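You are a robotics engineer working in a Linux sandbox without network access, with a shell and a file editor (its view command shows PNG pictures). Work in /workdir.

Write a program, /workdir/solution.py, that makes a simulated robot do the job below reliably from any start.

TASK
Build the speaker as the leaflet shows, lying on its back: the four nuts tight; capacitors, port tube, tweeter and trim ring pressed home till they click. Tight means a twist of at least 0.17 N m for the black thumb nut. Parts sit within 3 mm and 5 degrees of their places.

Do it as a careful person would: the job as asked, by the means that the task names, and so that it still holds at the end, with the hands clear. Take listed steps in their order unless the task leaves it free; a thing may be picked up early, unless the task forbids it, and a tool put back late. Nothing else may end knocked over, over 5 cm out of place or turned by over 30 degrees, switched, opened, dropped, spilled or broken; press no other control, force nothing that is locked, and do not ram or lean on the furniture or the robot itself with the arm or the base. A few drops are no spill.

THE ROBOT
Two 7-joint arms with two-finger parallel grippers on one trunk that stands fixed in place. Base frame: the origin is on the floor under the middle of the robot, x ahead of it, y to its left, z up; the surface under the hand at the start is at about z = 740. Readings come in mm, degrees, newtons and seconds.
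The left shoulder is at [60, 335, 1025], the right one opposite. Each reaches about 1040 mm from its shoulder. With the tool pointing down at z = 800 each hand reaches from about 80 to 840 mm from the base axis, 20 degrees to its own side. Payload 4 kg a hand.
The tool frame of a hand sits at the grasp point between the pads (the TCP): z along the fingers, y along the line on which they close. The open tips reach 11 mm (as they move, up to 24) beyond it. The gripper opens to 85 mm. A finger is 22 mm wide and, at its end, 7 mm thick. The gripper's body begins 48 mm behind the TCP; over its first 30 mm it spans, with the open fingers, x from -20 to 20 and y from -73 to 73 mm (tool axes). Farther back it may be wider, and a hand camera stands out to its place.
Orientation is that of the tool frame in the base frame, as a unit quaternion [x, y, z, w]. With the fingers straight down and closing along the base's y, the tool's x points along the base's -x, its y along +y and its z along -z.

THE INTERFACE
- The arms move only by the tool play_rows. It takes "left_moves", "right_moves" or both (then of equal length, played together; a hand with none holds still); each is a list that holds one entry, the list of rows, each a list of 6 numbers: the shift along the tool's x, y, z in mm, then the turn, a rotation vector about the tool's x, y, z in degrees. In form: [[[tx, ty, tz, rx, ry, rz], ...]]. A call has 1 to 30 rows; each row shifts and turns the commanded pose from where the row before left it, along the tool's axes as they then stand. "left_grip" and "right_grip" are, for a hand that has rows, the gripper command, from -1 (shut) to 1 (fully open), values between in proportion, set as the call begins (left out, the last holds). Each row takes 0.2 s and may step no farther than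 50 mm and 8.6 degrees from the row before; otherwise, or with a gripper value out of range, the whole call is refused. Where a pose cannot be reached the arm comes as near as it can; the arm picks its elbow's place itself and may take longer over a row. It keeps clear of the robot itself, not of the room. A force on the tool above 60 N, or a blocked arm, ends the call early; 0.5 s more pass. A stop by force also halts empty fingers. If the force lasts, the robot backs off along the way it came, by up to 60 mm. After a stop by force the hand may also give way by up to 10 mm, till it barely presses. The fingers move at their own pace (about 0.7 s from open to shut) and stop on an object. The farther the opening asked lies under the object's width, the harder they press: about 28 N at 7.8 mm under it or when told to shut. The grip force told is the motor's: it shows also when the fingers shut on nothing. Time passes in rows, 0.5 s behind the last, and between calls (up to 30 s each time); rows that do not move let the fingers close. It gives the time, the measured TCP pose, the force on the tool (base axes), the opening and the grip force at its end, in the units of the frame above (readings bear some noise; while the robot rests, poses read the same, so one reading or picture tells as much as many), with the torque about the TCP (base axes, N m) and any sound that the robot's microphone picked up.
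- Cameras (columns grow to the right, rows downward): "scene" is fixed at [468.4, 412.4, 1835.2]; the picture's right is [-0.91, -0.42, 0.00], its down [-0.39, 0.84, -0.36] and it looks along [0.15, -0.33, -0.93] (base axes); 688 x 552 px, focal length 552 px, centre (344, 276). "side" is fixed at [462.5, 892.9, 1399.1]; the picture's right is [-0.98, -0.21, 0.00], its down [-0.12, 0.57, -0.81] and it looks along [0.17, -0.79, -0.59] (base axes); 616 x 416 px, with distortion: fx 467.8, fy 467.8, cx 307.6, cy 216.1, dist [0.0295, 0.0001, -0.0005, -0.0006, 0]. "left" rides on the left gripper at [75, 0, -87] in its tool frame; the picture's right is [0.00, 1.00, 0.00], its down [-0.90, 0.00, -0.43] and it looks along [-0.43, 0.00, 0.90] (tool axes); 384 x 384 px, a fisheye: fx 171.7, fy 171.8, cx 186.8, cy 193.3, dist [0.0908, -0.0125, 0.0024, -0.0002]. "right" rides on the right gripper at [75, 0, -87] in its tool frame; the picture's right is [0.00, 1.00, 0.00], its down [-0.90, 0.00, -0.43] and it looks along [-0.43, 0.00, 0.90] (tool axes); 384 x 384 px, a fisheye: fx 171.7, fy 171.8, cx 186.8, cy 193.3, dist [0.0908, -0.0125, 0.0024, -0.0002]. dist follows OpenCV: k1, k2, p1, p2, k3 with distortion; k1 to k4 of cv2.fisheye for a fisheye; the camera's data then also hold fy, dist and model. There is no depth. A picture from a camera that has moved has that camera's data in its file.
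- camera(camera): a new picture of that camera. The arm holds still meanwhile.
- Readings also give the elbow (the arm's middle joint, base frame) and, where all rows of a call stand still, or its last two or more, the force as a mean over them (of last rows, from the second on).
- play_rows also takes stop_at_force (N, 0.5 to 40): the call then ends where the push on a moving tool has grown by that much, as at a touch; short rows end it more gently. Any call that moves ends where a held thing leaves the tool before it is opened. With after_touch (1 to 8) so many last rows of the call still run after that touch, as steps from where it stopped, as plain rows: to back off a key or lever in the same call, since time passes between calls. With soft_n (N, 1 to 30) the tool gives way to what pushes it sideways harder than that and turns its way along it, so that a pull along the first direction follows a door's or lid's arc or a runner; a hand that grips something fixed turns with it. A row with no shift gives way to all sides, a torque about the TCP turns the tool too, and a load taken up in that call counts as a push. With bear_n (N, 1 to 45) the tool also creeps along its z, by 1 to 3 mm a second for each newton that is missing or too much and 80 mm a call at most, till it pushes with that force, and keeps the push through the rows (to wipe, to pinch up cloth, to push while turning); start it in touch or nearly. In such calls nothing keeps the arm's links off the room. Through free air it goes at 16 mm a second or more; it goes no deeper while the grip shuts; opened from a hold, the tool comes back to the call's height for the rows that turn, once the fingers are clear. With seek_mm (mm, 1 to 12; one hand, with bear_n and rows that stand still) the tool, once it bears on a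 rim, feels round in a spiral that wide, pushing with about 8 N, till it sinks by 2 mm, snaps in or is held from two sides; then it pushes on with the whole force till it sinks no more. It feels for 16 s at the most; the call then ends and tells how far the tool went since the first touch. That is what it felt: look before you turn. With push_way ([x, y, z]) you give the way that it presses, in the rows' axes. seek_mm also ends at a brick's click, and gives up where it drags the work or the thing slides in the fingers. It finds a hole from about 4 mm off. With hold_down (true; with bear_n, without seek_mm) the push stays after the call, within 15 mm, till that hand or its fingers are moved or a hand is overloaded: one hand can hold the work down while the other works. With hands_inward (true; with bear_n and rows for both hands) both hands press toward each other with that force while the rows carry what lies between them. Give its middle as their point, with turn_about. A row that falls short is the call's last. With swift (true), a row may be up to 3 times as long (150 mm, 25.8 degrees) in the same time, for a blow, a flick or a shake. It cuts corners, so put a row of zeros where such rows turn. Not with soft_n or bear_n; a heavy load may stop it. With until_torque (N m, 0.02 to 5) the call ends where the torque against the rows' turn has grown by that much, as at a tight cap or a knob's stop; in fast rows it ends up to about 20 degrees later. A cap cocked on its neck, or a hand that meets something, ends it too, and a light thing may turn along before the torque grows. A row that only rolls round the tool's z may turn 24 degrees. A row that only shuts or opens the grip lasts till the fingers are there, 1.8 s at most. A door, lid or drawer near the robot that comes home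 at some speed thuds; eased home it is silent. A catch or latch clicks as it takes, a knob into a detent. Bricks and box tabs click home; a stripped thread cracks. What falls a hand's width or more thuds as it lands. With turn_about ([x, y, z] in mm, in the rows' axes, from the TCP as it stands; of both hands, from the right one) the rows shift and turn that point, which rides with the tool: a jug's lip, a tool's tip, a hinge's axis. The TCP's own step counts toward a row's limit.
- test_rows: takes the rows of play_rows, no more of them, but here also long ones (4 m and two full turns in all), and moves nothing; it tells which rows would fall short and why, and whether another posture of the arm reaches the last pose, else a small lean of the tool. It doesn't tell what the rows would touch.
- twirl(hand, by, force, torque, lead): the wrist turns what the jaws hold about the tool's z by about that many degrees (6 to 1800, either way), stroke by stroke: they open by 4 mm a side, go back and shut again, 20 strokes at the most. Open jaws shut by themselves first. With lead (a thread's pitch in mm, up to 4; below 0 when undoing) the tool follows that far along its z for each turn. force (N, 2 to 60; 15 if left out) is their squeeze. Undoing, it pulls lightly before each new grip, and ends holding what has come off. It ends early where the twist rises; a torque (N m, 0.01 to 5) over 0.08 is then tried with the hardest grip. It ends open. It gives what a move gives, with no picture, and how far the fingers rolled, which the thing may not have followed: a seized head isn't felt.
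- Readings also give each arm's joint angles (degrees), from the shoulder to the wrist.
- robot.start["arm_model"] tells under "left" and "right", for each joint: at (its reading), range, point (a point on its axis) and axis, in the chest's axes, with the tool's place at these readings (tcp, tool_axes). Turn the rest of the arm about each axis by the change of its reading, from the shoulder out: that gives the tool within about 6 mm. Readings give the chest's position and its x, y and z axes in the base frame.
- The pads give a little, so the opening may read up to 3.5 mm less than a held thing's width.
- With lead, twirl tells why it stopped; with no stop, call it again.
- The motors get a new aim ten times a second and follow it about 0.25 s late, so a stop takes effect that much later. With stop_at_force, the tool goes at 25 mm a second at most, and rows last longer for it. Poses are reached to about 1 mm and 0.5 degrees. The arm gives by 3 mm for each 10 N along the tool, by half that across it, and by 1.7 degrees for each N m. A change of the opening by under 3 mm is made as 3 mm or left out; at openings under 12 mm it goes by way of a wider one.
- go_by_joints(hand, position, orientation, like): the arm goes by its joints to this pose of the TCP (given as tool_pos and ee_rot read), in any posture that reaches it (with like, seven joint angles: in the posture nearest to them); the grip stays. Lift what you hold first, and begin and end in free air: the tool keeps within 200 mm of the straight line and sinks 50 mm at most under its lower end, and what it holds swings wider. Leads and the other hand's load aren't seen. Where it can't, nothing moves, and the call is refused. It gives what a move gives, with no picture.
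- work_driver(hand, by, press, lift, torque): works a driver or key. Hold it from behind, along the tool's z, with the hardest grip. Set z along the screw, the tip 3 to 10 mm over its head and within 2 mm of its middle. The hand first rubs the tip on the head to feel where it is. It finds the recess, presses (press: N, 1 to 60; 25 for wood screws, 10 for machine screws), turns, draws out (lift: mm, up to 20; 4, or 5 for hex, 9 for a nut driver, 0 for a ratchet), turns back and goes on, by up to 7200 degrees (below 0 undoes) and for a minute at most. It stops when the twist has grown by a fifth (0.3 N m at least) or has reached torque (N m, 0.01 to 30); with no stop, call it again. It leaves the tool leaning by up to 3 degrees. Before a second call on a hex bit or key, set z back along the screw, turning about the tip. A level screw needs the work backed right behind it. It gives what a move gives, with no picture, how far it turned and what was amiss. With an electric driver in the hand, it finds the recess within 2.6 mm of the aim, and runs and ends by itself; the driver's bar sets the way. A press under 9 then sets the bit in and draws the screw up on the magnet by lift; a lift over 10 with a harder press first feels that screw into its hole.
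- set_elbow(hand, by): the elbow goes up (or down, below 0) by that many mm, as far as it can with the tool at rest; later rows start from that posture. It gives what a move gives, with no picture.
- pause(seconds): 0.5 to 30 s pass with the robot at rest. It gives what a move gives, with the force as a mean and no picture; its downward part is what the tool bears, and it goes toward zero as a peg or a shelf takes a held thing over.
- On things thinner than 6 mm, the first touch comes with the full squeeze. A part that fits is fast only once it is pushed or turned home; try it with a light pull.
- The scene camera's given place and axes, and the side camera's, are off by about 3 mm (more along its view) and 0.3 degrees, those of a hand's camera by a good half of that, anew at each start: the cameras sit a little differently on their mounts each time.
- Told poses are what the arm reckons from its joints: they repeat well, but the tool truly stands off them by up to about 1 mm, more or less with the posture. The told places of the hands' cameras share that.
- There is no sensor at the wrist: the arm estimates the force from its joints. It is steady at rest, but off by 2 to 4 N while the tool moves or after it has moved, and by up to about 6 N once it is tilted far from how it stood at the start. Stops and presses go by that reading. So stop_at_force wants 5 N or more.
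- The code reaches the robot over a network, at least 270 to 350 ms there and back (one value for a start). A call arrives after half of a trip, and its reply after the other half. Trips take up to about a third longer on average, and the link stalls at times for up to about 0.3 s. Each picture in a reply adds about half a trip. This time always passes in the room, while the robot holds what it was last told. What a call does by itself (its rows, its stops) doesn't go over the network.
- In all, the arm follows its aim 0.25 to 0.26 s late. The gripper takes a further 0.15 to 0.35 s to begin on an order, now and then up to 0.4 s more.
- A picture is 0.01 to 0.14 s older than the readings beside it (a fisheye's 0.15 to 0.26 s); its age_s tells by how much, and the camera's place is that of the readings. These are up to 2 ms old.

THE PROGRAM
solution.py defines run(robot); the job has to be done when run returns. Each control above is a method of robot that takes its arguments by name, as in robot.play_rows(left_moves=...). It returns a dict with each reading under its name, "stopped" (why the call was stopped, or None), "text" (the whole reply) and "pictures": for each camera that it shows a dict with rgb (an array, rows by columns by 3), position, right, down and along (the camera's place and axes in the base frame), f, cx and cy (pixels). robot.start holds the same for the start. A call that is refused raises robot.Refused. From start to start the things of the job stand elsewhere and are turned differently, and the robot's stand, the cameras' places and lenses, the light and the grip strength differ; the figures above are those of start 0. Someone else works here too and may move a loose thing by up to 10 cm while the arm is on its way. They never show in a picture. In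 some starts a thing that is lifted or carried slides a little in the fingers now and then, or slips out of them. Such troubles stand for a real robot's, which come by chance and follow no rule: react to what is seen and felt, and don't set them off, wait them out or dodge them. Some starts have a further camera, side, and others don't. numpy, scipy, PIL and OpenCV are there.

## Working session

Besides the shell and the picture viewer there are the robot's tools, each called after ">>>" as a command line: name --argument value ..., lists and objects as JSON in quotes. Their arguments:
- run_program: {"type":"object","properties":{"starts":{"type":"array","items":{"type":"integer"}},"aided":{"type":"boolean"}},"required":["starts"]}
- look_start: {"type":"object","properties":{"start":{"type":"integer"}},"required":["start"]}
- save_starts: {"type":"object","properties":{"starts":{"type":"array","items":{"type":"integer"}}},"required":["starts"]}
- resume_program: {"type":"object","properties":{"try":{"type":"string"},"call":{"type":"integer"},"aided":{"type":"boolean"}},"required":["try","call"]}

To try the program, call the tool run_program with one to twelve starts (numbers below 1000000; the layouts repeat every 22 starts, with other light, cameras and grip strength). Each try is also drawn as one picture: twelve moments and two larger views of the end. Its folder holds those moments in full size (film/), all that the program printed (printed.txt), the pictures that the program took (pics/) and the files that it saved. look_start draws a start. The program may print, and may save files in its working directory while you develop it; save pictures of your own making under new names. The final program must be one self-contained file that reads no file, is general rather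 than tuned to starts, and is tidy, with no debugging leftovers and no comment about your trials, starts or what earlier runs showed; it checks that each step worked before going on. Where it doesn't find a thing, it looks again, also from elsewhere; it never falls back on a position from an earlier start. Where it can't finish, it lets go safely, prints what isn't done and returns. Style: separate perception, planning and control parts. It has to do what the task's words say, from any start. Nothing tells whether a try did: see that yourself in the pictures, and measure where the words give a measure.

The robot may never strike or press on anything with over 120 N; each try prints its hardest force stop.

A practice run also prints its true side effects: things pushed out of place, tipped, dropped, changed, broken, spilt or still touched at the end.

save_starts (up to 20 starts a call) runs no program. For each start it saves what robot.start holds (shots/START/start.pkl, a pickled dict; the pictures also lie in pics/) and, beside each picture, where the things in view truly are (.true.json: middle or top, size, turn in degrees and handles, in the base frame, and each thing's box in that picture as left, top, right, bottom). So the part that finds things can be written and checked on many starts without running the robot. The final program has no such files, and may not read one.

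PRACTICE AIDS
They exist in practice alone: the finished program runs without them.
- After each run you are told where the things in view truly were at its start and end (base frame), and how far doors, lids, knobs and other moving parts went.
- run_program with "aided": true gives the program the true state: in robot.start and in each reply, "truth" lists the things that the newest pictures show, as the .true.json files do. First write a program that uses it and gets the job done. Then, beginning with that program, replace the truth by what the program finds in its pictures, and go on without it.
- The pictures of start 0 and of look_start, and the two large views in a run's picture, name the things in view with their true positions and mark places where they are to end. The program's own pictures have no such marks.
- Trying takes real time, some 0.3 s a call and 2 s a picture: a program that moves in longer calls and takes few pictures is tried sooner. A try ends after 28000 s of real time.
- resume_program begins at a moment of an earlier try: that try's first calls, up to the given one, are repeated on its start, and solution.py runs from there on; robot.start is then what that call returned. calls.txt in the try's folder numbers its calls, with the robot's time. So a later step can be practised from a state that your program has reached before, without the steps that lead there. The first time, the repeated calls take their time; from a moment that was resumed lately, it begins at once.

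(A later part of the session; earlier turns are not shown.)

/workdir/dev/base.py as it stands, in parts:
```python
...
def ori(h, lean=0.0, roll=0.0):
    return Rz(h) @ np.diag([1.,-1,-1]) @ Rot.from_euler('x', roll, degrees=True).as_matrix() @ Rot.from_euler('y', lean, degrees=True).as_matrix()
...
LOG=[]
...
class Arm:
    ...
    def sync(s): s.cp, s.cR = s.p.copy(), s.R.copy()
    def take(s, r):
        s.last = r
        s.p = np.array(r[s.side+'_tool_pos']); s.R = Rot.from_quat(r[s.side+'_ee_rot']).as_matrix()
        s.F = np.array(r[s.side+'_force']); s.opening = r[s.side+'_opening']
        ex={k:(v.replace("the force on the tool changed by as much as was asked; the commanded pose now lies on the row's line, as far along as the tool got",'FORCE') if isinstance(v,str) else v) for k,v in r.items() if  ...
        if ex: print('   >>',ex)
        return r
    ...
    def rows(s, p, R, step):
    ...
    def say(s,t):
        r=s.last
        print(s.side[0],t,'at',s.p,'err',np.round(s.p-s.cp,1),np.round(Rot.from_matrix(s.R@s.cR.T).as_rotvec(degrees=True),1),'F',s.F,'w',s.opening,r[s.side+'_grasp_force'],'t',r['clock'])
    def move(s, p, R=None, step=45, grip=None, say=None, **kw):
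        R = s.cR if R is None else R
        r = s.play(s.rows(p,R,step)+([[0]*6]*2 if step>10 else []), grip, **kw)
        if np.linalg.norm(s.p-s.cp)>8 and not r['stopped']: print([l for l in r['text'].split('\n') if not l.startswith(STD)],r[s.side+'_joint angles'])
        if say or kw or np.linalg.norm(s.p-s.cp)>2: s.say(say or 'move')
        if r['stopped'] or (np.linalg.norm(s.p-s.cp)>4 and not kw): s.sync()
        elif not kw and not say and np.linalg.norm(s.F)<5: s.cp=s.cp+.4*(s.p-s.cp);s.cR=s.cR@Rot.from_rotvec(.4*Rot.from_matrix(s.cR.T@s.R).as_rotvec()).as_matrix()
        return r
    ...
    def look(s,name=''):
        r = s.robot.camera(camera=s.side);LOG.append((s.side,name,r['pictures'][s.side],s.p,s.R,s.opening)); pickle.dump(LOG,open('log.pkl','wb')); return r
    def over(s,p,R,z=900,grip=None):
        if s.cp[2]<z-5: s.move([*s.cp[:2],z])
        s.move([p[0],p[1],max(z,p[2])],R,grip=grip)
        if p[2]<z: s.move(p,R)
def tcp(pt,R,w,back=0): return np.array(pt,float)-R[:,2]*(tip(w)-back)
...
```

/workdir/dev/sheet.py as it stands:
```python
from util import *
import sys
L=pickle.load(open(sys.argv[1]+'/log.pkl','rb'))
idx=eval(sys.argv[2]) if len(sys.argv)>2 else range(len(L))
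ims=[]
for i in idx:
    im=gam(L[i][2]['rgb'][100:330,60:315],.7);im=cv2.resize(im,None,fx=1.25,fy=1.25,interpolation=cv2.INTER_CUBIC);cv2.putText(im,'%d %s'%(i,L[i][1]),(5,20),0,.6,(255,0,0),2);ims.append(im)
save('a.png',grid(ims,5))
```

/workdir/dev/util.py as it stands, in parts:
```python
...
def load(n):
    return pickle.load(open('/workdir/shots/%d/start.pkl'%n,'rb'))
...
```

>>> resume_program --try "runs/007_start0" --call 170 --aided true

```text
start 0: the program ran to its end; ended at 508 s after 99 calls; force stops 0; side effects: none; picture: runs/010_start0/film.png
truly, at the start (base frame, mm): speaker cabinet middle [640.0, 45.0, 787.0], turned -90.0 degrees; crossover board middle [686.0, -166.0, 750.0], turned -79.0 degrees; copper coil middle [650.0, -307.0, 748.0], turned -68.0 degrees; damping pad middle [576.0, -145.0, 752.0], turned -83.0 degrees; damping pad middle [589.0, -258.0, 752.0], turned -98.0 degrees; cross brace middle [626.0, -386.0, 755.0], turned -89.0 degrees; dowel middle [523.0, -184.0, 759.0], turned -91.0 degrees; dowel middle [522.0, -224.0, 759.0], turned -91.0 degrees; dowel middle [522.0, -264.0, 759.0], turned -91.0 degrees; speaker baffle middle [645.0, 336.0, 760.0], turned -90.0 degrees; woofer middle [830.0, 198.0, 773.0], turned -85.0 degrees; yellow capacitor middle [709.0, -297.0, 752.0], turned -87.0 degrees; yellow capacitor middle [727.0, -390.0, 752.0], turned -84.0 degrees; black thumb nut middle [534.0, 443.0, 747.0], turned -78.0 degrees; black thumb nut middle [518.0, 369.0, 747.0], turned -93.0 degrees; black thumb nut middle [523.0, 221.0, 747.0], turned -90.0 degrees
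truly, at the end (base frame, mm): speaker cabinet middle [637.0, 51.0, 787.0], turned -90.0 degrees; crossover board middle [637.0, -10.0, 763.0], turned -90.0 degrees; copper coil middle [650.0, -307.0, 748.0], turned -68.0 degrees; damping pad middle [667.0, 107.0, 761.0], turned -90.0 degrees; damping pad middle [611.0, 105.0, 761.0], turned -90.0 degrees; cross brace middle [626.0, -386.0, 755.0], turned -89.0 degrees; dowel middle [710.0, 126.0, 810.0], turned -75.0 degrees; dowel middle [565.0, 126.0, 810.0], turned -69.0 degrees; dowel middle [710.0, 1.0, 810.0], turned -71.0 degrees; dowel middle [565.0, 1.0, 810.0], turned -50.0 degrees; speaker baffle middle [636.0, 51.0, 821.0], turned -90.0 degrees; woofer middle [636.0, 107.0, 815.0], turned -103.0 degrees; yellow capacitor middle [659.0, -18.0, 768.0], turned -88.0 degrees; yellow capacitor middle [615.0, -18.0, 768.0], turned -83.0 degrees; black thumb nut middle [534.0, 443.0, 747.0], turned -78.0 degrees; black thumb nut middle [518.0, 369.0, 747.0], turned -93.0 degrees
667.8  58.4 858.5] err [ 0.1  0.8 -0.4] [-0.  0.  0.] F [ 0.6  0.3 -0.1] w 0.0 22.9 t 477.6
r bear 32 at [668.2  57.7 851.1] err [ 0.5  0.1 -7.8] [ 0.5 -0.4  0. ] F [-6.3 -6.2 32.3] w 0.0 18.2 t 480.5
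[] [33.3, 77.1, 25.5, 4.2, -25.2, 99.2, 3.6]
r move at [668.1  58.  854.2] err [ -0.1   0.3 -26.9] [-0.5  0.7  0. ] F [1.5 0.3 1.1] w 0.0 22.3 t 482.6
   >> {'right hand out of reach, approached as far as the arm can': 'row 1 (row 1: joint 4 at its end (1 is at the shoulder); short by 9.0 mm and 0.0 degrees)'}
['right hand out of reach, approached as far as the arm can: row 1 (row 1: joint 4 at its end (1 is at the shoulder); short by 9.0 mm and 0.0 degrees)'] [33.0, 76.5, 27.1, 2.0, -26.8, 101.4, 3.0]
r move at [666.7  57.3 871.2] err [-1.4 -0.7 -8.8] [ 0.1 -0.3 -0. ] F [0.5 0.3 0.7] w 0.0 22.7 t 484.4
   >> {'right hand out of reach, approached as far as the arm can': 'row 1 (row 1: joint 4 at its end (1 is at the shoulder); short by 35.0 mm and 0.0 degrees)'}
['right hand out of reach, approached as far as the arm can: row 1 (row 1: joint 4 at its end (1 is at the shoulder); short by 35.0 mm and 0.0 degrees)'] [33.1, 76.5, 27.0, 2.2, -26.9, 101.1, 2.9]
r move at [666.7  59.5 871.3] err [-14.7 -72.2  -8.7] [ 0.2 -0.4  0. ] F [0.3 0.5 1.2] w 0.0 23.2 t 486.2
   >> {'right hand out of reach, approached as far as the arm can': 'row 1 (row 1: joint 4 at its end (1 is at the shoulder); short by 34.0 mm and 0.0 degrees)'}
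['right hand out of reach, approached as far as the arm can: row 1 (row 1: joint 4 at its end (1 is at the shoulder); short by 34.0 mm and 0.0 degrees)'] [33.1, 76.9, 27.0, 1.2, -27.0, 101.5, 2.4]
r move at [665.9  62.2 871.2] err [-15.5 -69.5  -1.9] [ 0.4 -0.6  0. ] F [-1.   0.4  0.1] w 0.0 22.4 t 487.7
r move at [666.2  62.  857.5] err [ 0.3 -0.2  0.3] [-0.   0.1 -0.1] F [-1.5 -0.5  1.4] w 0.0 22.9 t 489.9
r bear 32 at [666.7  61.5 854.8] err [ 0.8 -0.7 -2.4] [ 0.4 -0.4 -0.1] F [-7.  -7.6 32.1] w 0.0 22.4 t 492.8
[] [34.8, 74.3, 25.7, 10.5, -25.1, 95.5, 4.7]
r move at [666.7  62.5 857.9] err [  0.    1.  -26.9] [-0.3  0.5  0. ] F [0.7 0.  0.5] w 0.0 22.8 t 494.7
r move at [594.7  70.9 859. ] err [-0.1 -0.2 -0.4] [-0.1 -0.   0. ] F [ 0.6 -0.8 -0.2] w 0.0 22.7 t 502.2
r bear 32 at [595.4  71.1 854.7] err [ 0.6  0.  -4.7] [ 0.4 -0.4  0. ] F [-8.1 -8.1 32.4] w 0.0 18.2 t 505.1
[] [45.2, 60.1, 26.0, 44.5, -22.8, 78.9, 8.0]
r move at [594.7  71.2 860.5] err [ -0.7   0.1 -24.2] [-0.2  0.4  0. ] F [-0.7  0.  -0.7] w 0.0 22.5 t 507.0
1798107772.643353
```

```bash
cd /workdir; cut -c1-260 runs/010_start0/printed.txt | head -80; cd dev; python3 sheet.py ../runs/010_start0
```

```text
BAFFLE 1798107330.391977
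l move at [658.7 328.1 777.5] err [ 0.5 -0.9  0. ] [ 0.1  0.2 -0.1] F [ 0.7  0.5 -0.5] w 48.5 0.1 t 320.4
l grip 0 at [658.3 328.3 777.9] err [ 0.1 -0.7  0.4] [ 0.1 -0.2  0. ] F [0.7 0.3 1. ] w 36.9 27.5 t 322.3
l lifted at [658.4 328.7 817.1] err [ 0.1 -0.2 -0.2] [ 0.1 -0.1 -0.1] F [ 0.6  0.1 -3.5] w 36.9 28.0 t 324.1
want [639.   38.9 838.9] hover err [ 0.2  0.2 24.6]
   >> {'stopped': 'stopped in row 14 (left hand): FORCE'}
l move at [639.   38.8 838.8] err [-0.  -0.1  2.9] [-0.1  0.1  0.2] F [ 0.6  0.8 -3. ] w 36.9 27.4 t 335.6
l grip 48 at [639.2  38.7 839.2] err [ 0.2 -0.1  0.4] [ 0.  -0.1 -0. ] F [ 2.2  1.4 -0.2] w 48.5 0.0 t 337.0
TW 1798107365.2248263
l move at [778.4 386.7 786.9] err [ 0.2 -0.1  0.2] [ 0.1 -0.  -0.1] F [ 2.4  0.6 -0.3] w 70.5 0.0 t 347.4
l grip 0 at [778.5 386.6 787.3] err [ 0.3 -0.2  0.6] [ 0.1 -0.1 -0.1] F [ 1.6  0.3 -0.7] w 51.1 27.8 t 349.3
l lifted at [778.1 387.  827.3] err [-0.   0.1  0.3] [ 0.1 -0.1 -0. ] F [ 0.8  1.1 -1.3] w 51.1 27.1 t 351.2
want [637.1   5.4 852.3] hover err [ 0.5  0.3 26.3]
   >> {'stopped': 'stopped in row 7 (left hand): FORCE'}
l move at [637.6   5.3 873.8] err [ 0.5 -0.1 24.5] [0.2 0.2 0.1] F [-0.7  2.2  0.3] w 51.1 27.7 t 361.6
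high
   >> {'the left tool went since the first touch': [3.9, 3.0, -0.6]}
l bear 8 at [641.8   8.  873.2] err [ 4.2  2.7 -0.6] [-0.3 -0.1  2. ] F [-2.5 -2.3  6.5] w 51.1 27.5 t 378.9
l bear 30 at [646.4   4.2 865.6] err [ 4.6 -3.8 -7.6] [-0.9 -1.3 -0. ] F [-1.4 -3.1 28.5] w 51.1 28.1 t 382.3
l grip 62 at [647.    5.  865.5] err [ 0.6  0.8 -0.1] [0. 0. 0.] F [0.6 1.1 0.3] w 62.3 0.0 t 384.3
[] [30.1, 50.5, 3.2, 59.3, -2.5, 62.0, 0.9]
l up at [643.5  11.5 879. ] err [ -2.9   7.3 -26.6] [ 1.1  1.1 -0. ] F [ 0.4  1.1 -0.1] w 62.3 0.0 t 385.8
WOOFER 1798107471.378841
l move at [822.  200.2 808. ] err [-0.6  0.5 -0.3] [ 0.  -0.   0.2] F [ 0.   1.4 -0.9] w 40.5 0.1 t 394.6
l grip 0 at [822.2 200.  808.5] err [-0.4  0.3  0.2] [ 0.  -0.   0.2] F [ 0.4  1.1 -0.5] w 22.0 27.7 t 396.2
l lifted at [821.8 199.8 848.1] err [-0.5  0.1 -0.1] [0.  0.1 0.1] F [ 1.6  0.4 -4.5] w 22.0 27.3 t 398.0
want [630.9 104.8 850.5] hover err [ 0.2  1.  55.3]
   >> {'stopped': 'stopped in row 23 (left hand): FORCE'}
l move at [631.1 105.4 864.7] err [ 0.2  0.6 17.2] [-0.1  0.1  0.1] F [ 2.3  1.3 -3.8] w 22.0 27.6 t 410.7
   >> {'stopped': 'stopped in row 2 (left hand): it sank and bears again, or is held from two sides; the commanded pose is now the measured one', 'the left tool went since the first touch': [-3.4, 2.0, -12.1]}
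l bear 10 at [628.3 108.8 850.3] err [ -2.8   3.4 -14.4] [-0.6 -0.4  0.3] F [ 0.6  0.6 -3.5] w 21.7 27.9 t 417.5
l grip 35 at [628.4 108.7 850.5] err [ 0.1 -0.1  0.2] [0. 0. 0.] F [-0.1  0.6 -1.6] w 35.1 0.0 t 419.4
RING 1798107543.7106726
r move at [ 809.6 -276.7  766.8] err [-0.2  0.5 -0.6] [ 0.1 -0.1  0. ] F [1.8 0.1 0.9] w 34.8 0.0 t 433.4
r grip 0 at [ 809.6 -276.7  767.2] err [-0.2  0.5 -0.2] [ 0.1 -0.1  0. ] F [2.  0.  1.2] w 15.2 27.9 t 434.8
   >> {'stopped': 'stopped in row 5 (right hand): the held thing left the tool; the commanded pose is now the measured one'}
r lifted at [ 809.7 -276.8  806.9] err [0. 0. 0.] [0. 0. 0.] F [0.8 1.4 0.3] w 0.0 22.4 t 436.4
want [660.6  55.4 854.2] hover err [ 0.5  0.1 28.3]
r move at [661.8  53.7 853.3] err [ 1.2 -1.7  2.1] [ 0.1 -0.2 -0.1] F [ 3.1 -2.1  3.6] w 0.0 18.2 t 448.5
r bear 30 at [661.7  53.8 853.1] err [ 1.1 -1.6  1.9] [ 0.1 -0.4 -0.1] F [-8.  -9.7 29.7] w 0.0 18.7 t 451.8
r grip 22 at [664.4  49.9 853.4] err [ 2.7 -3.9  0.3] [-0.3 -0.3 -0.2] F [ 2.5 -3.5  0. ] w 22.8 0.0 t 454.6
[] [24.3, 52.3, -18.1, 60.5, 17.7, 51.3, -7.6]
r move at [661.1  55.5 880.2] err [ -0.6   1.7 -22.9] [-0.1  0.2 -0.1] F [1.  1.2 1. ] w 22.0 0.1 t 456.1
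r grip 0 at [661.1  55.4 879.7] err [ 0.  -0.1 -0.5] [-0.   0.1 -0. ] F [1.  1.1 1. ] w 0.0 22.6 t 458.2
   >> {'right hand out of reach, approached as far as the arm can': 'row 3 (row 3: joint 4 at its end (1 is at the shoulder); short by 6.0 mm and 1.0 degrees)'}
r move at [609.8 139.2 880.1] err [ 2.2 -5.5  0.1] [ 0.6 -1.   0.2] F [ 0.8 -0.1  0.8] w 0.0 22.3 t 460.3
   >> {'right hand out of reach, approached as far as the arm can': 'row 1 (row 1: joint 4 at its end (1 is at the shoulder); short by 6.0 mm and 1.0 degrees)'}
r move at [607.7 140.3 876.5] err [ 0.1 -4.4  3.4] [ 0.5 -0.8  0.2] F [0.  0.4 1.2] w 0.0 22.4 t 461.4
r move at [607.6 140.5 862.1] err [-0.1  0.2 -0.4] [0. 0. 0.] F [ 0.5 -0.3  0.4] w 0.0 23.2 t 463.6
r bear 32 at [607.3 140.9 855.5] err [-0.4  0.6 -7. ] [ 0.6 -0.3  0. ] F [-7.3 -4.6 31.7] w 0.0 18.0 t 466.4
[] [39.9, 74.3, -8.4, 10.7, 8.1, 94.2, -6.3]
r move at [608.5 140.6 858.9] err [  1.2  -0.3 -26.6] [-0.5  0.4 -0. ] F [ 1.5 -1.1  0.5] w 0.0 22.5 t 468.3
r move at [665.5  57.1 879.7] err [-2.9 -0.7 -0.3] [-0.1 -0.5  0. ] F [1.3 0.9 0.4] w 0.0 22.7 t 473.0
r move at [667.8  58.4 858.5] err [ 0.1  0.8 -0.4] [-0.  0.  0.] F [ 0.6  0.3 -0.1] w 0.0 22.9 t 477.6
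r bear 32 at [668.2  57.7 851.1] err [ 0.5  0.1 -7.8] [ 0.5 -0.4  0. ] F [-6.3 -6.2 32.3] w 0.0 18.2 t 480.5
[] [33.3, 77.1, 25.5, 4.2, -25.2, 99.2, 3.6]
r move at [668.1  58.  854.2] err [ -0.1   0.3 -26.9] [-0.5  0.7  0. ] F [1.5 0.3 1.1] w 0.0 22.3 t 482.6
   >> {'right hand out of reach, approached as far as the arm can': 'row 1 (row 1: joint 4 at its end (1 is at the shoulder); short by 9.0 mm and 0.0 degrees)'}
['right hand out of reach, approached as far as the arm can: row 1 (row 1: joint 4 at its end (1 is at the shoulder); short by 9.0 mm and 0.0 degrees)'] [33.0, 76.5, 27.1, 2.0, -26.8, 101.4, 3.0]
r move at [666.7  57.3 871.2] err [-1.4 -0.7 -8.8] [ 0.1 -0.3 -0. ] F [0.5 0.3 0.7] w 0.0 22.7 t 484.4
   >> {'right hand out of reach, approached as far as the arm can': 'row 1 (row 1: joint 4 at its end (1 is at the shoulder); short by 35.0 mm and 0.0 degrees)'}
['right hand out of reach, approached as far as the arm can: row 1 (row 1: joint 4 at its end (1 is at the shoulder); short by 35.0 mm and 0.0 degrees)'] [33.1, 76.5, 27.0, 2.2, -26.9, 101.1, 2.9]
r move at [666.7  59.5 871.3] err [-14.7 -72.2  -8.7] [ 0.2 -0.4  0. ] F [0.3 0.5 1.2] w 0.0 23.2 t 486.2
   >> {'right hand out of reach, approached as far as the arm can': 'row 1 (row 1: joint 4 at its end (1 is at the shoulder); short by 34.0 mm and 0.0 degrees)'}
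['right hand out of reach, approached as far as the arm can: row 1 (row 1: joint 4 at its end (1 is at the shoulder); short by 34.0 mm and 0.0 degrees)'] [33.1, 76.9, 27.0, 1.2, -27.0, 101.5, 2.4]
r move at [665.9  62.2 871.2] err [-15.5 -69.5  -1.9] [ 0.4 -0.6  0. ] F [-1.   0.4  0.1] w 0.0 22.4 t 487.7
r move at [666.2  62.  857.5] err [ 0.3 -0.2  0.3] [-0.   0.1 -0.1] F [-1.5 -0.5  1.4] w 0.0 22.9 t 489.9
r bear 32 at [666.7  61.5 854.8] err [ 0.8 -0.7 -2.4] [ 0.4 -0.4 -0.1] F [-7.  -7.6 32.1] w 0.0 22.4 t 492.8
[] [34.8, 74.3, 25.7, 10.5, -25.1, 95.5, 4.7]
r move at [666.7  62.5 857.9] err [  0.    1.  -26.9] [-0.3  0.5  0. ] F [0.7 0.  0.5] w 0.0 22.8 t 494.7
r move at [594.7  70.9 859. ] err [-0.1 -0.2 -0.4] [-0.1 -0.   0. ] F [ 0.6 -0.8 -0.2] w 0.0 22.7 t 502.2
r bear 32 at [595.4  71.1 854.7] err [ 0.6  0.  -4.7] [ 0.4 -0.4  0. ] F [-8.1 -8.1 32.4] w 0.0 18.2 t 505.1
[] [45.2, 60.1, 26.0, 44.5, -22.8, 78.9, 8.0]
r move at [594.7  71.2 860.5] err [ -0.7   0.1 -24.2] [-0.2  0.4  0. ] F [-0.7  0.  -0.7] w 0.0 22.5 t 507.0
1798107772.643353
```

View /workdir/pics/a.png

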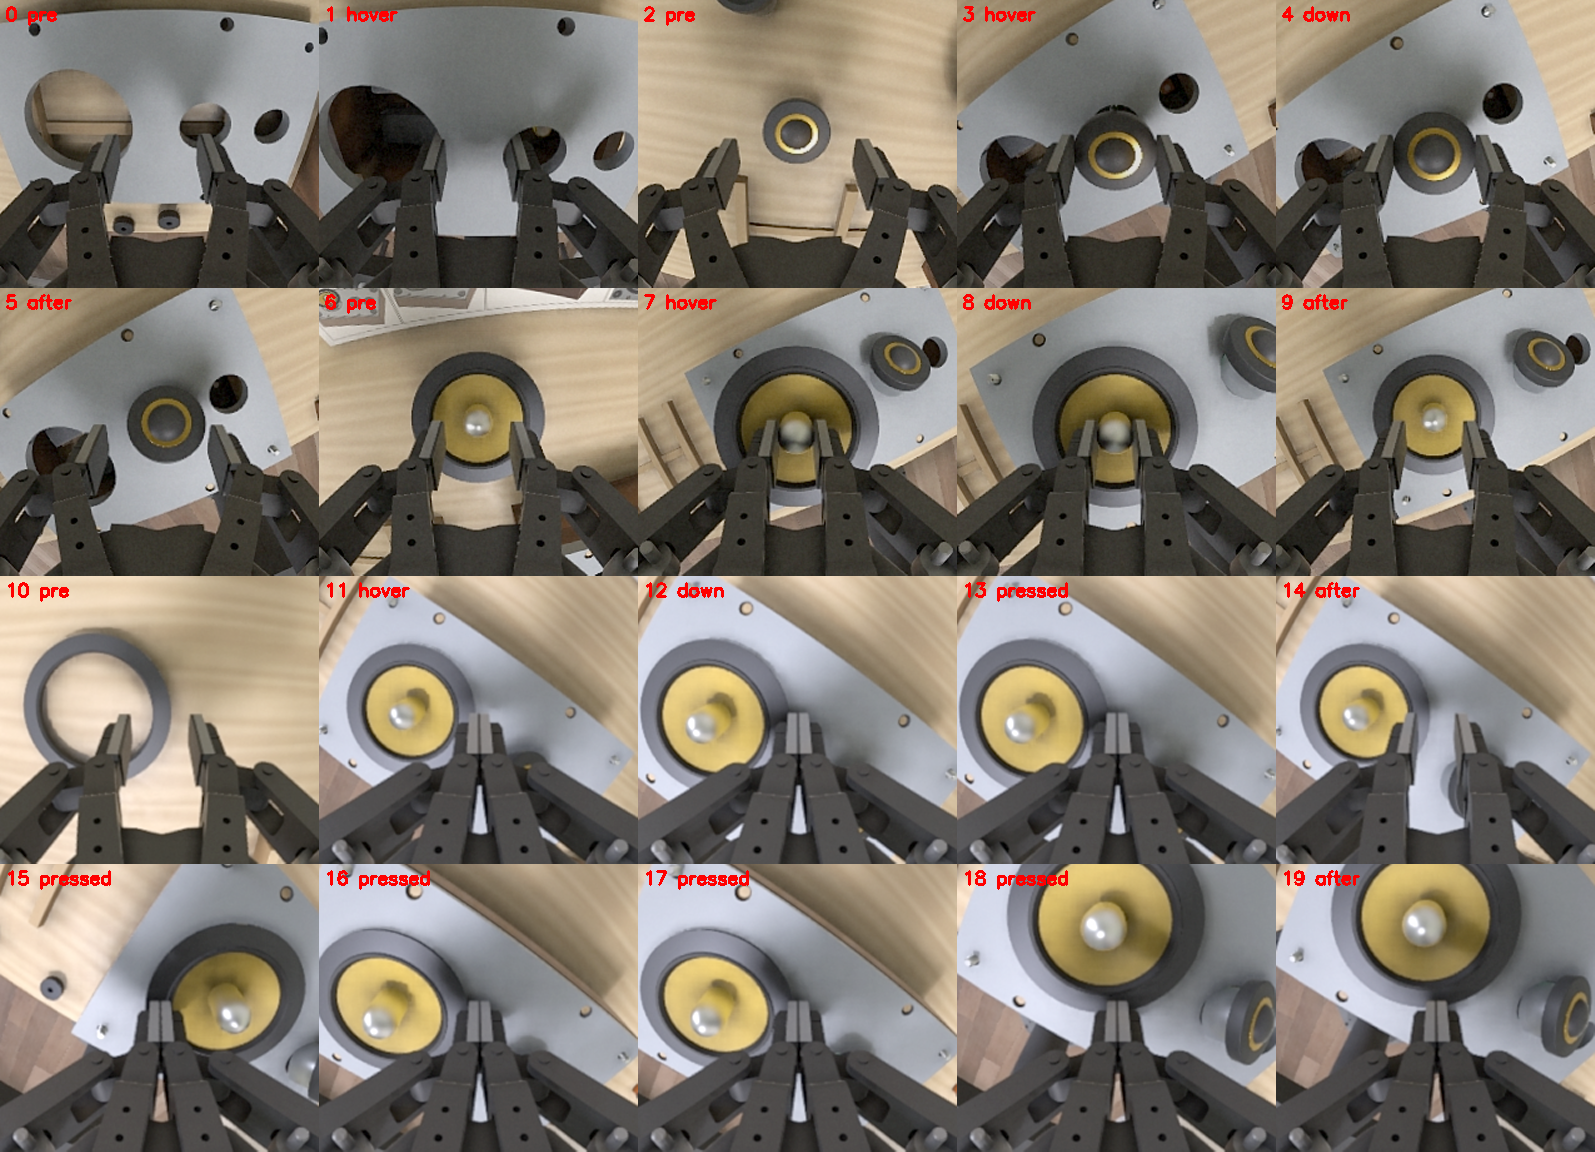

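```bash
cd /workdir; python3 - <<'E'
import json
t=json.load(open('shots/3/pics/000_scene.true.json'));print(t.keys());print(t['things'][:3])
E
cp dev/base.py solution.py; cat >> solution.py <<'E'
import time
T=[]
def note(r):
    t=r.get('truth') or []
    if isinstance(t,dict):
        t=t.get('things') or [x for v in t.values() for x in (v['things'] if isinstance(v,dict) else v)]
    for x in t:
        if not any(o['name']==x['name'] and np.linalg.norm(np.subtract(o['centre'],x['centre']))<4 for o in T): T.append(x)
def both(robot,L,R,pl,Rl,pr,Rr,gl=85,gr=85):
    a=L.rows(pl,Rl,48);b=R.rows(pr,Rr,48);n=max(len(a),len(b))+2
    a+=[[0]*6]*(n-len(a));b+=[[0]*6]*(n-len(b))
    for i in range(0,n,30):
        r=robot.play_rows(left_moves=[a[i:i+30]],right_moves=[b[i:i+30]],left_grip=gl/42.5-1,right_grip=gr/42.5-1);L.take(r);R.take(r)
    for A in (L,R):
        if np.linalg.norm(A.p-A.cp)>4: A.say('short');A.sync()
def run(robot):
    t0=time.time();print('begin',t0,str(robot.start.get('truth'))[:200])
    L=Arm(robot,'left');R=Arm(robot,'right');note(robot.start)
    both(robot,L,R,[430,420,1000],ori(-90),[430,-420,1000],ori(90))
    r=robot.camera(camera='scene');note(r);LOG.append(('scene','scene',r['pictures']['scene'],None,None,None))
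    both(robot,L,R,[690,420,980],ori(-90),[690,-370,980],ori(90));note(L.look('survey'));note(R.look('survey'))
    both(robot,L,R,[640,330,980],ori(0),[620,-280,980],ori(0));note(L.look('survey'));note(R.look('survey'))
    c=np.array([t for t in T if 'cabinet' in t['name']][0]['centre'][:2])
    for A in (L,R):
        d=c-A.sh[:2];az=np.degrees(np.arctan2(d[1],d[0]));p=A.sh[:2]+d*min(1,690/np.linalg.norm(d))
        for k,h in enumerate((120,40,-40,-120)):
            if k==0: A.move([*p,930],ori(az+h))
            A.move([*p,885],ori(az+h));note(A.look('calib'))
        A.move([*p,940])
        A.move([560,350*np.sign(A.sh[1]),940],ori(0))
    jobs={'left':[],'right':[]};seen=set()
    for t in list(T):
        n=t['name'];x,y,z=t['centre'];yaw=t.get('turn',t.get('yaw',-90))
        if n in seen or 'cabinet' in n: continue
        seen.add(n)
        side='left' if y>60 else 'right';h,lean,w,zz=0,0,50,70
        if 'board' in n: h,w=yaw+180,30
        if 'pad' in n: h,lean,w=yaw+180,18,55
        if 'brace' in n: h,lean,w=yaw+90,10,30
        if 'dowel' in n: h,lean,w,zz=0,20,24,55
        if 'baffle' in n: h=yaw+90
        if 'nut' in n: h,zz=-90,55
        if 'ring' in n: y-=52;w=35
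        if x>740: lean=18
        if x>860: lean=30
        if 'woofer' in n or 'port' in n: zz=85
        Rm=ori(h,lean);jobs[side].append((n,tcp([x,y,740+zz],Rm,w),Rm,w))
    for side,A in (('left',L),('right',R)):
        for n,p,Rm,w in jobs[side]:
            A.over(p,Rm,z=880,grip=w);note(A.look(n))
        A.over([560,400*np.sign(A.sh[1]),940],ori(0))
    pickle.dump(T,open('truth.pkl','wb'));print([t['name'] for t in T]);print('end',time.time(),time.time()-t0)
E
```

```text
dict_keys(['time_s', 'things'])
[{'name': 'speaker cabinet', 'centre': [638.0, 67.0, 787.0], 'size': [260.0, 160.0, 95.0], 'yaw': -91.0, 'tilt': 0, 'foot_top_z': [740.0, 835.0], 'box': [244, 200, 399, 337]}, {'name': 'crossover board', 'centre': [673.0, -153.0, 750.0], 'size': [90.0, 70.0, 21.0], 'yaw': -85.0, 'tilt': 0, 'foot_top_z': [740.0, 761.0], 'box': [377, 184, 431, 233]}, {'name': 'copper coil', 'centre': [647.0, -281.0, 748.0], 'size': [30.0, 30.0, 16.0], 'yaw': -93.0, 'tilt': 0, 'foot_top_z': [740.0, 756.0], 'box': [454, 180, 471, 197]}]
```

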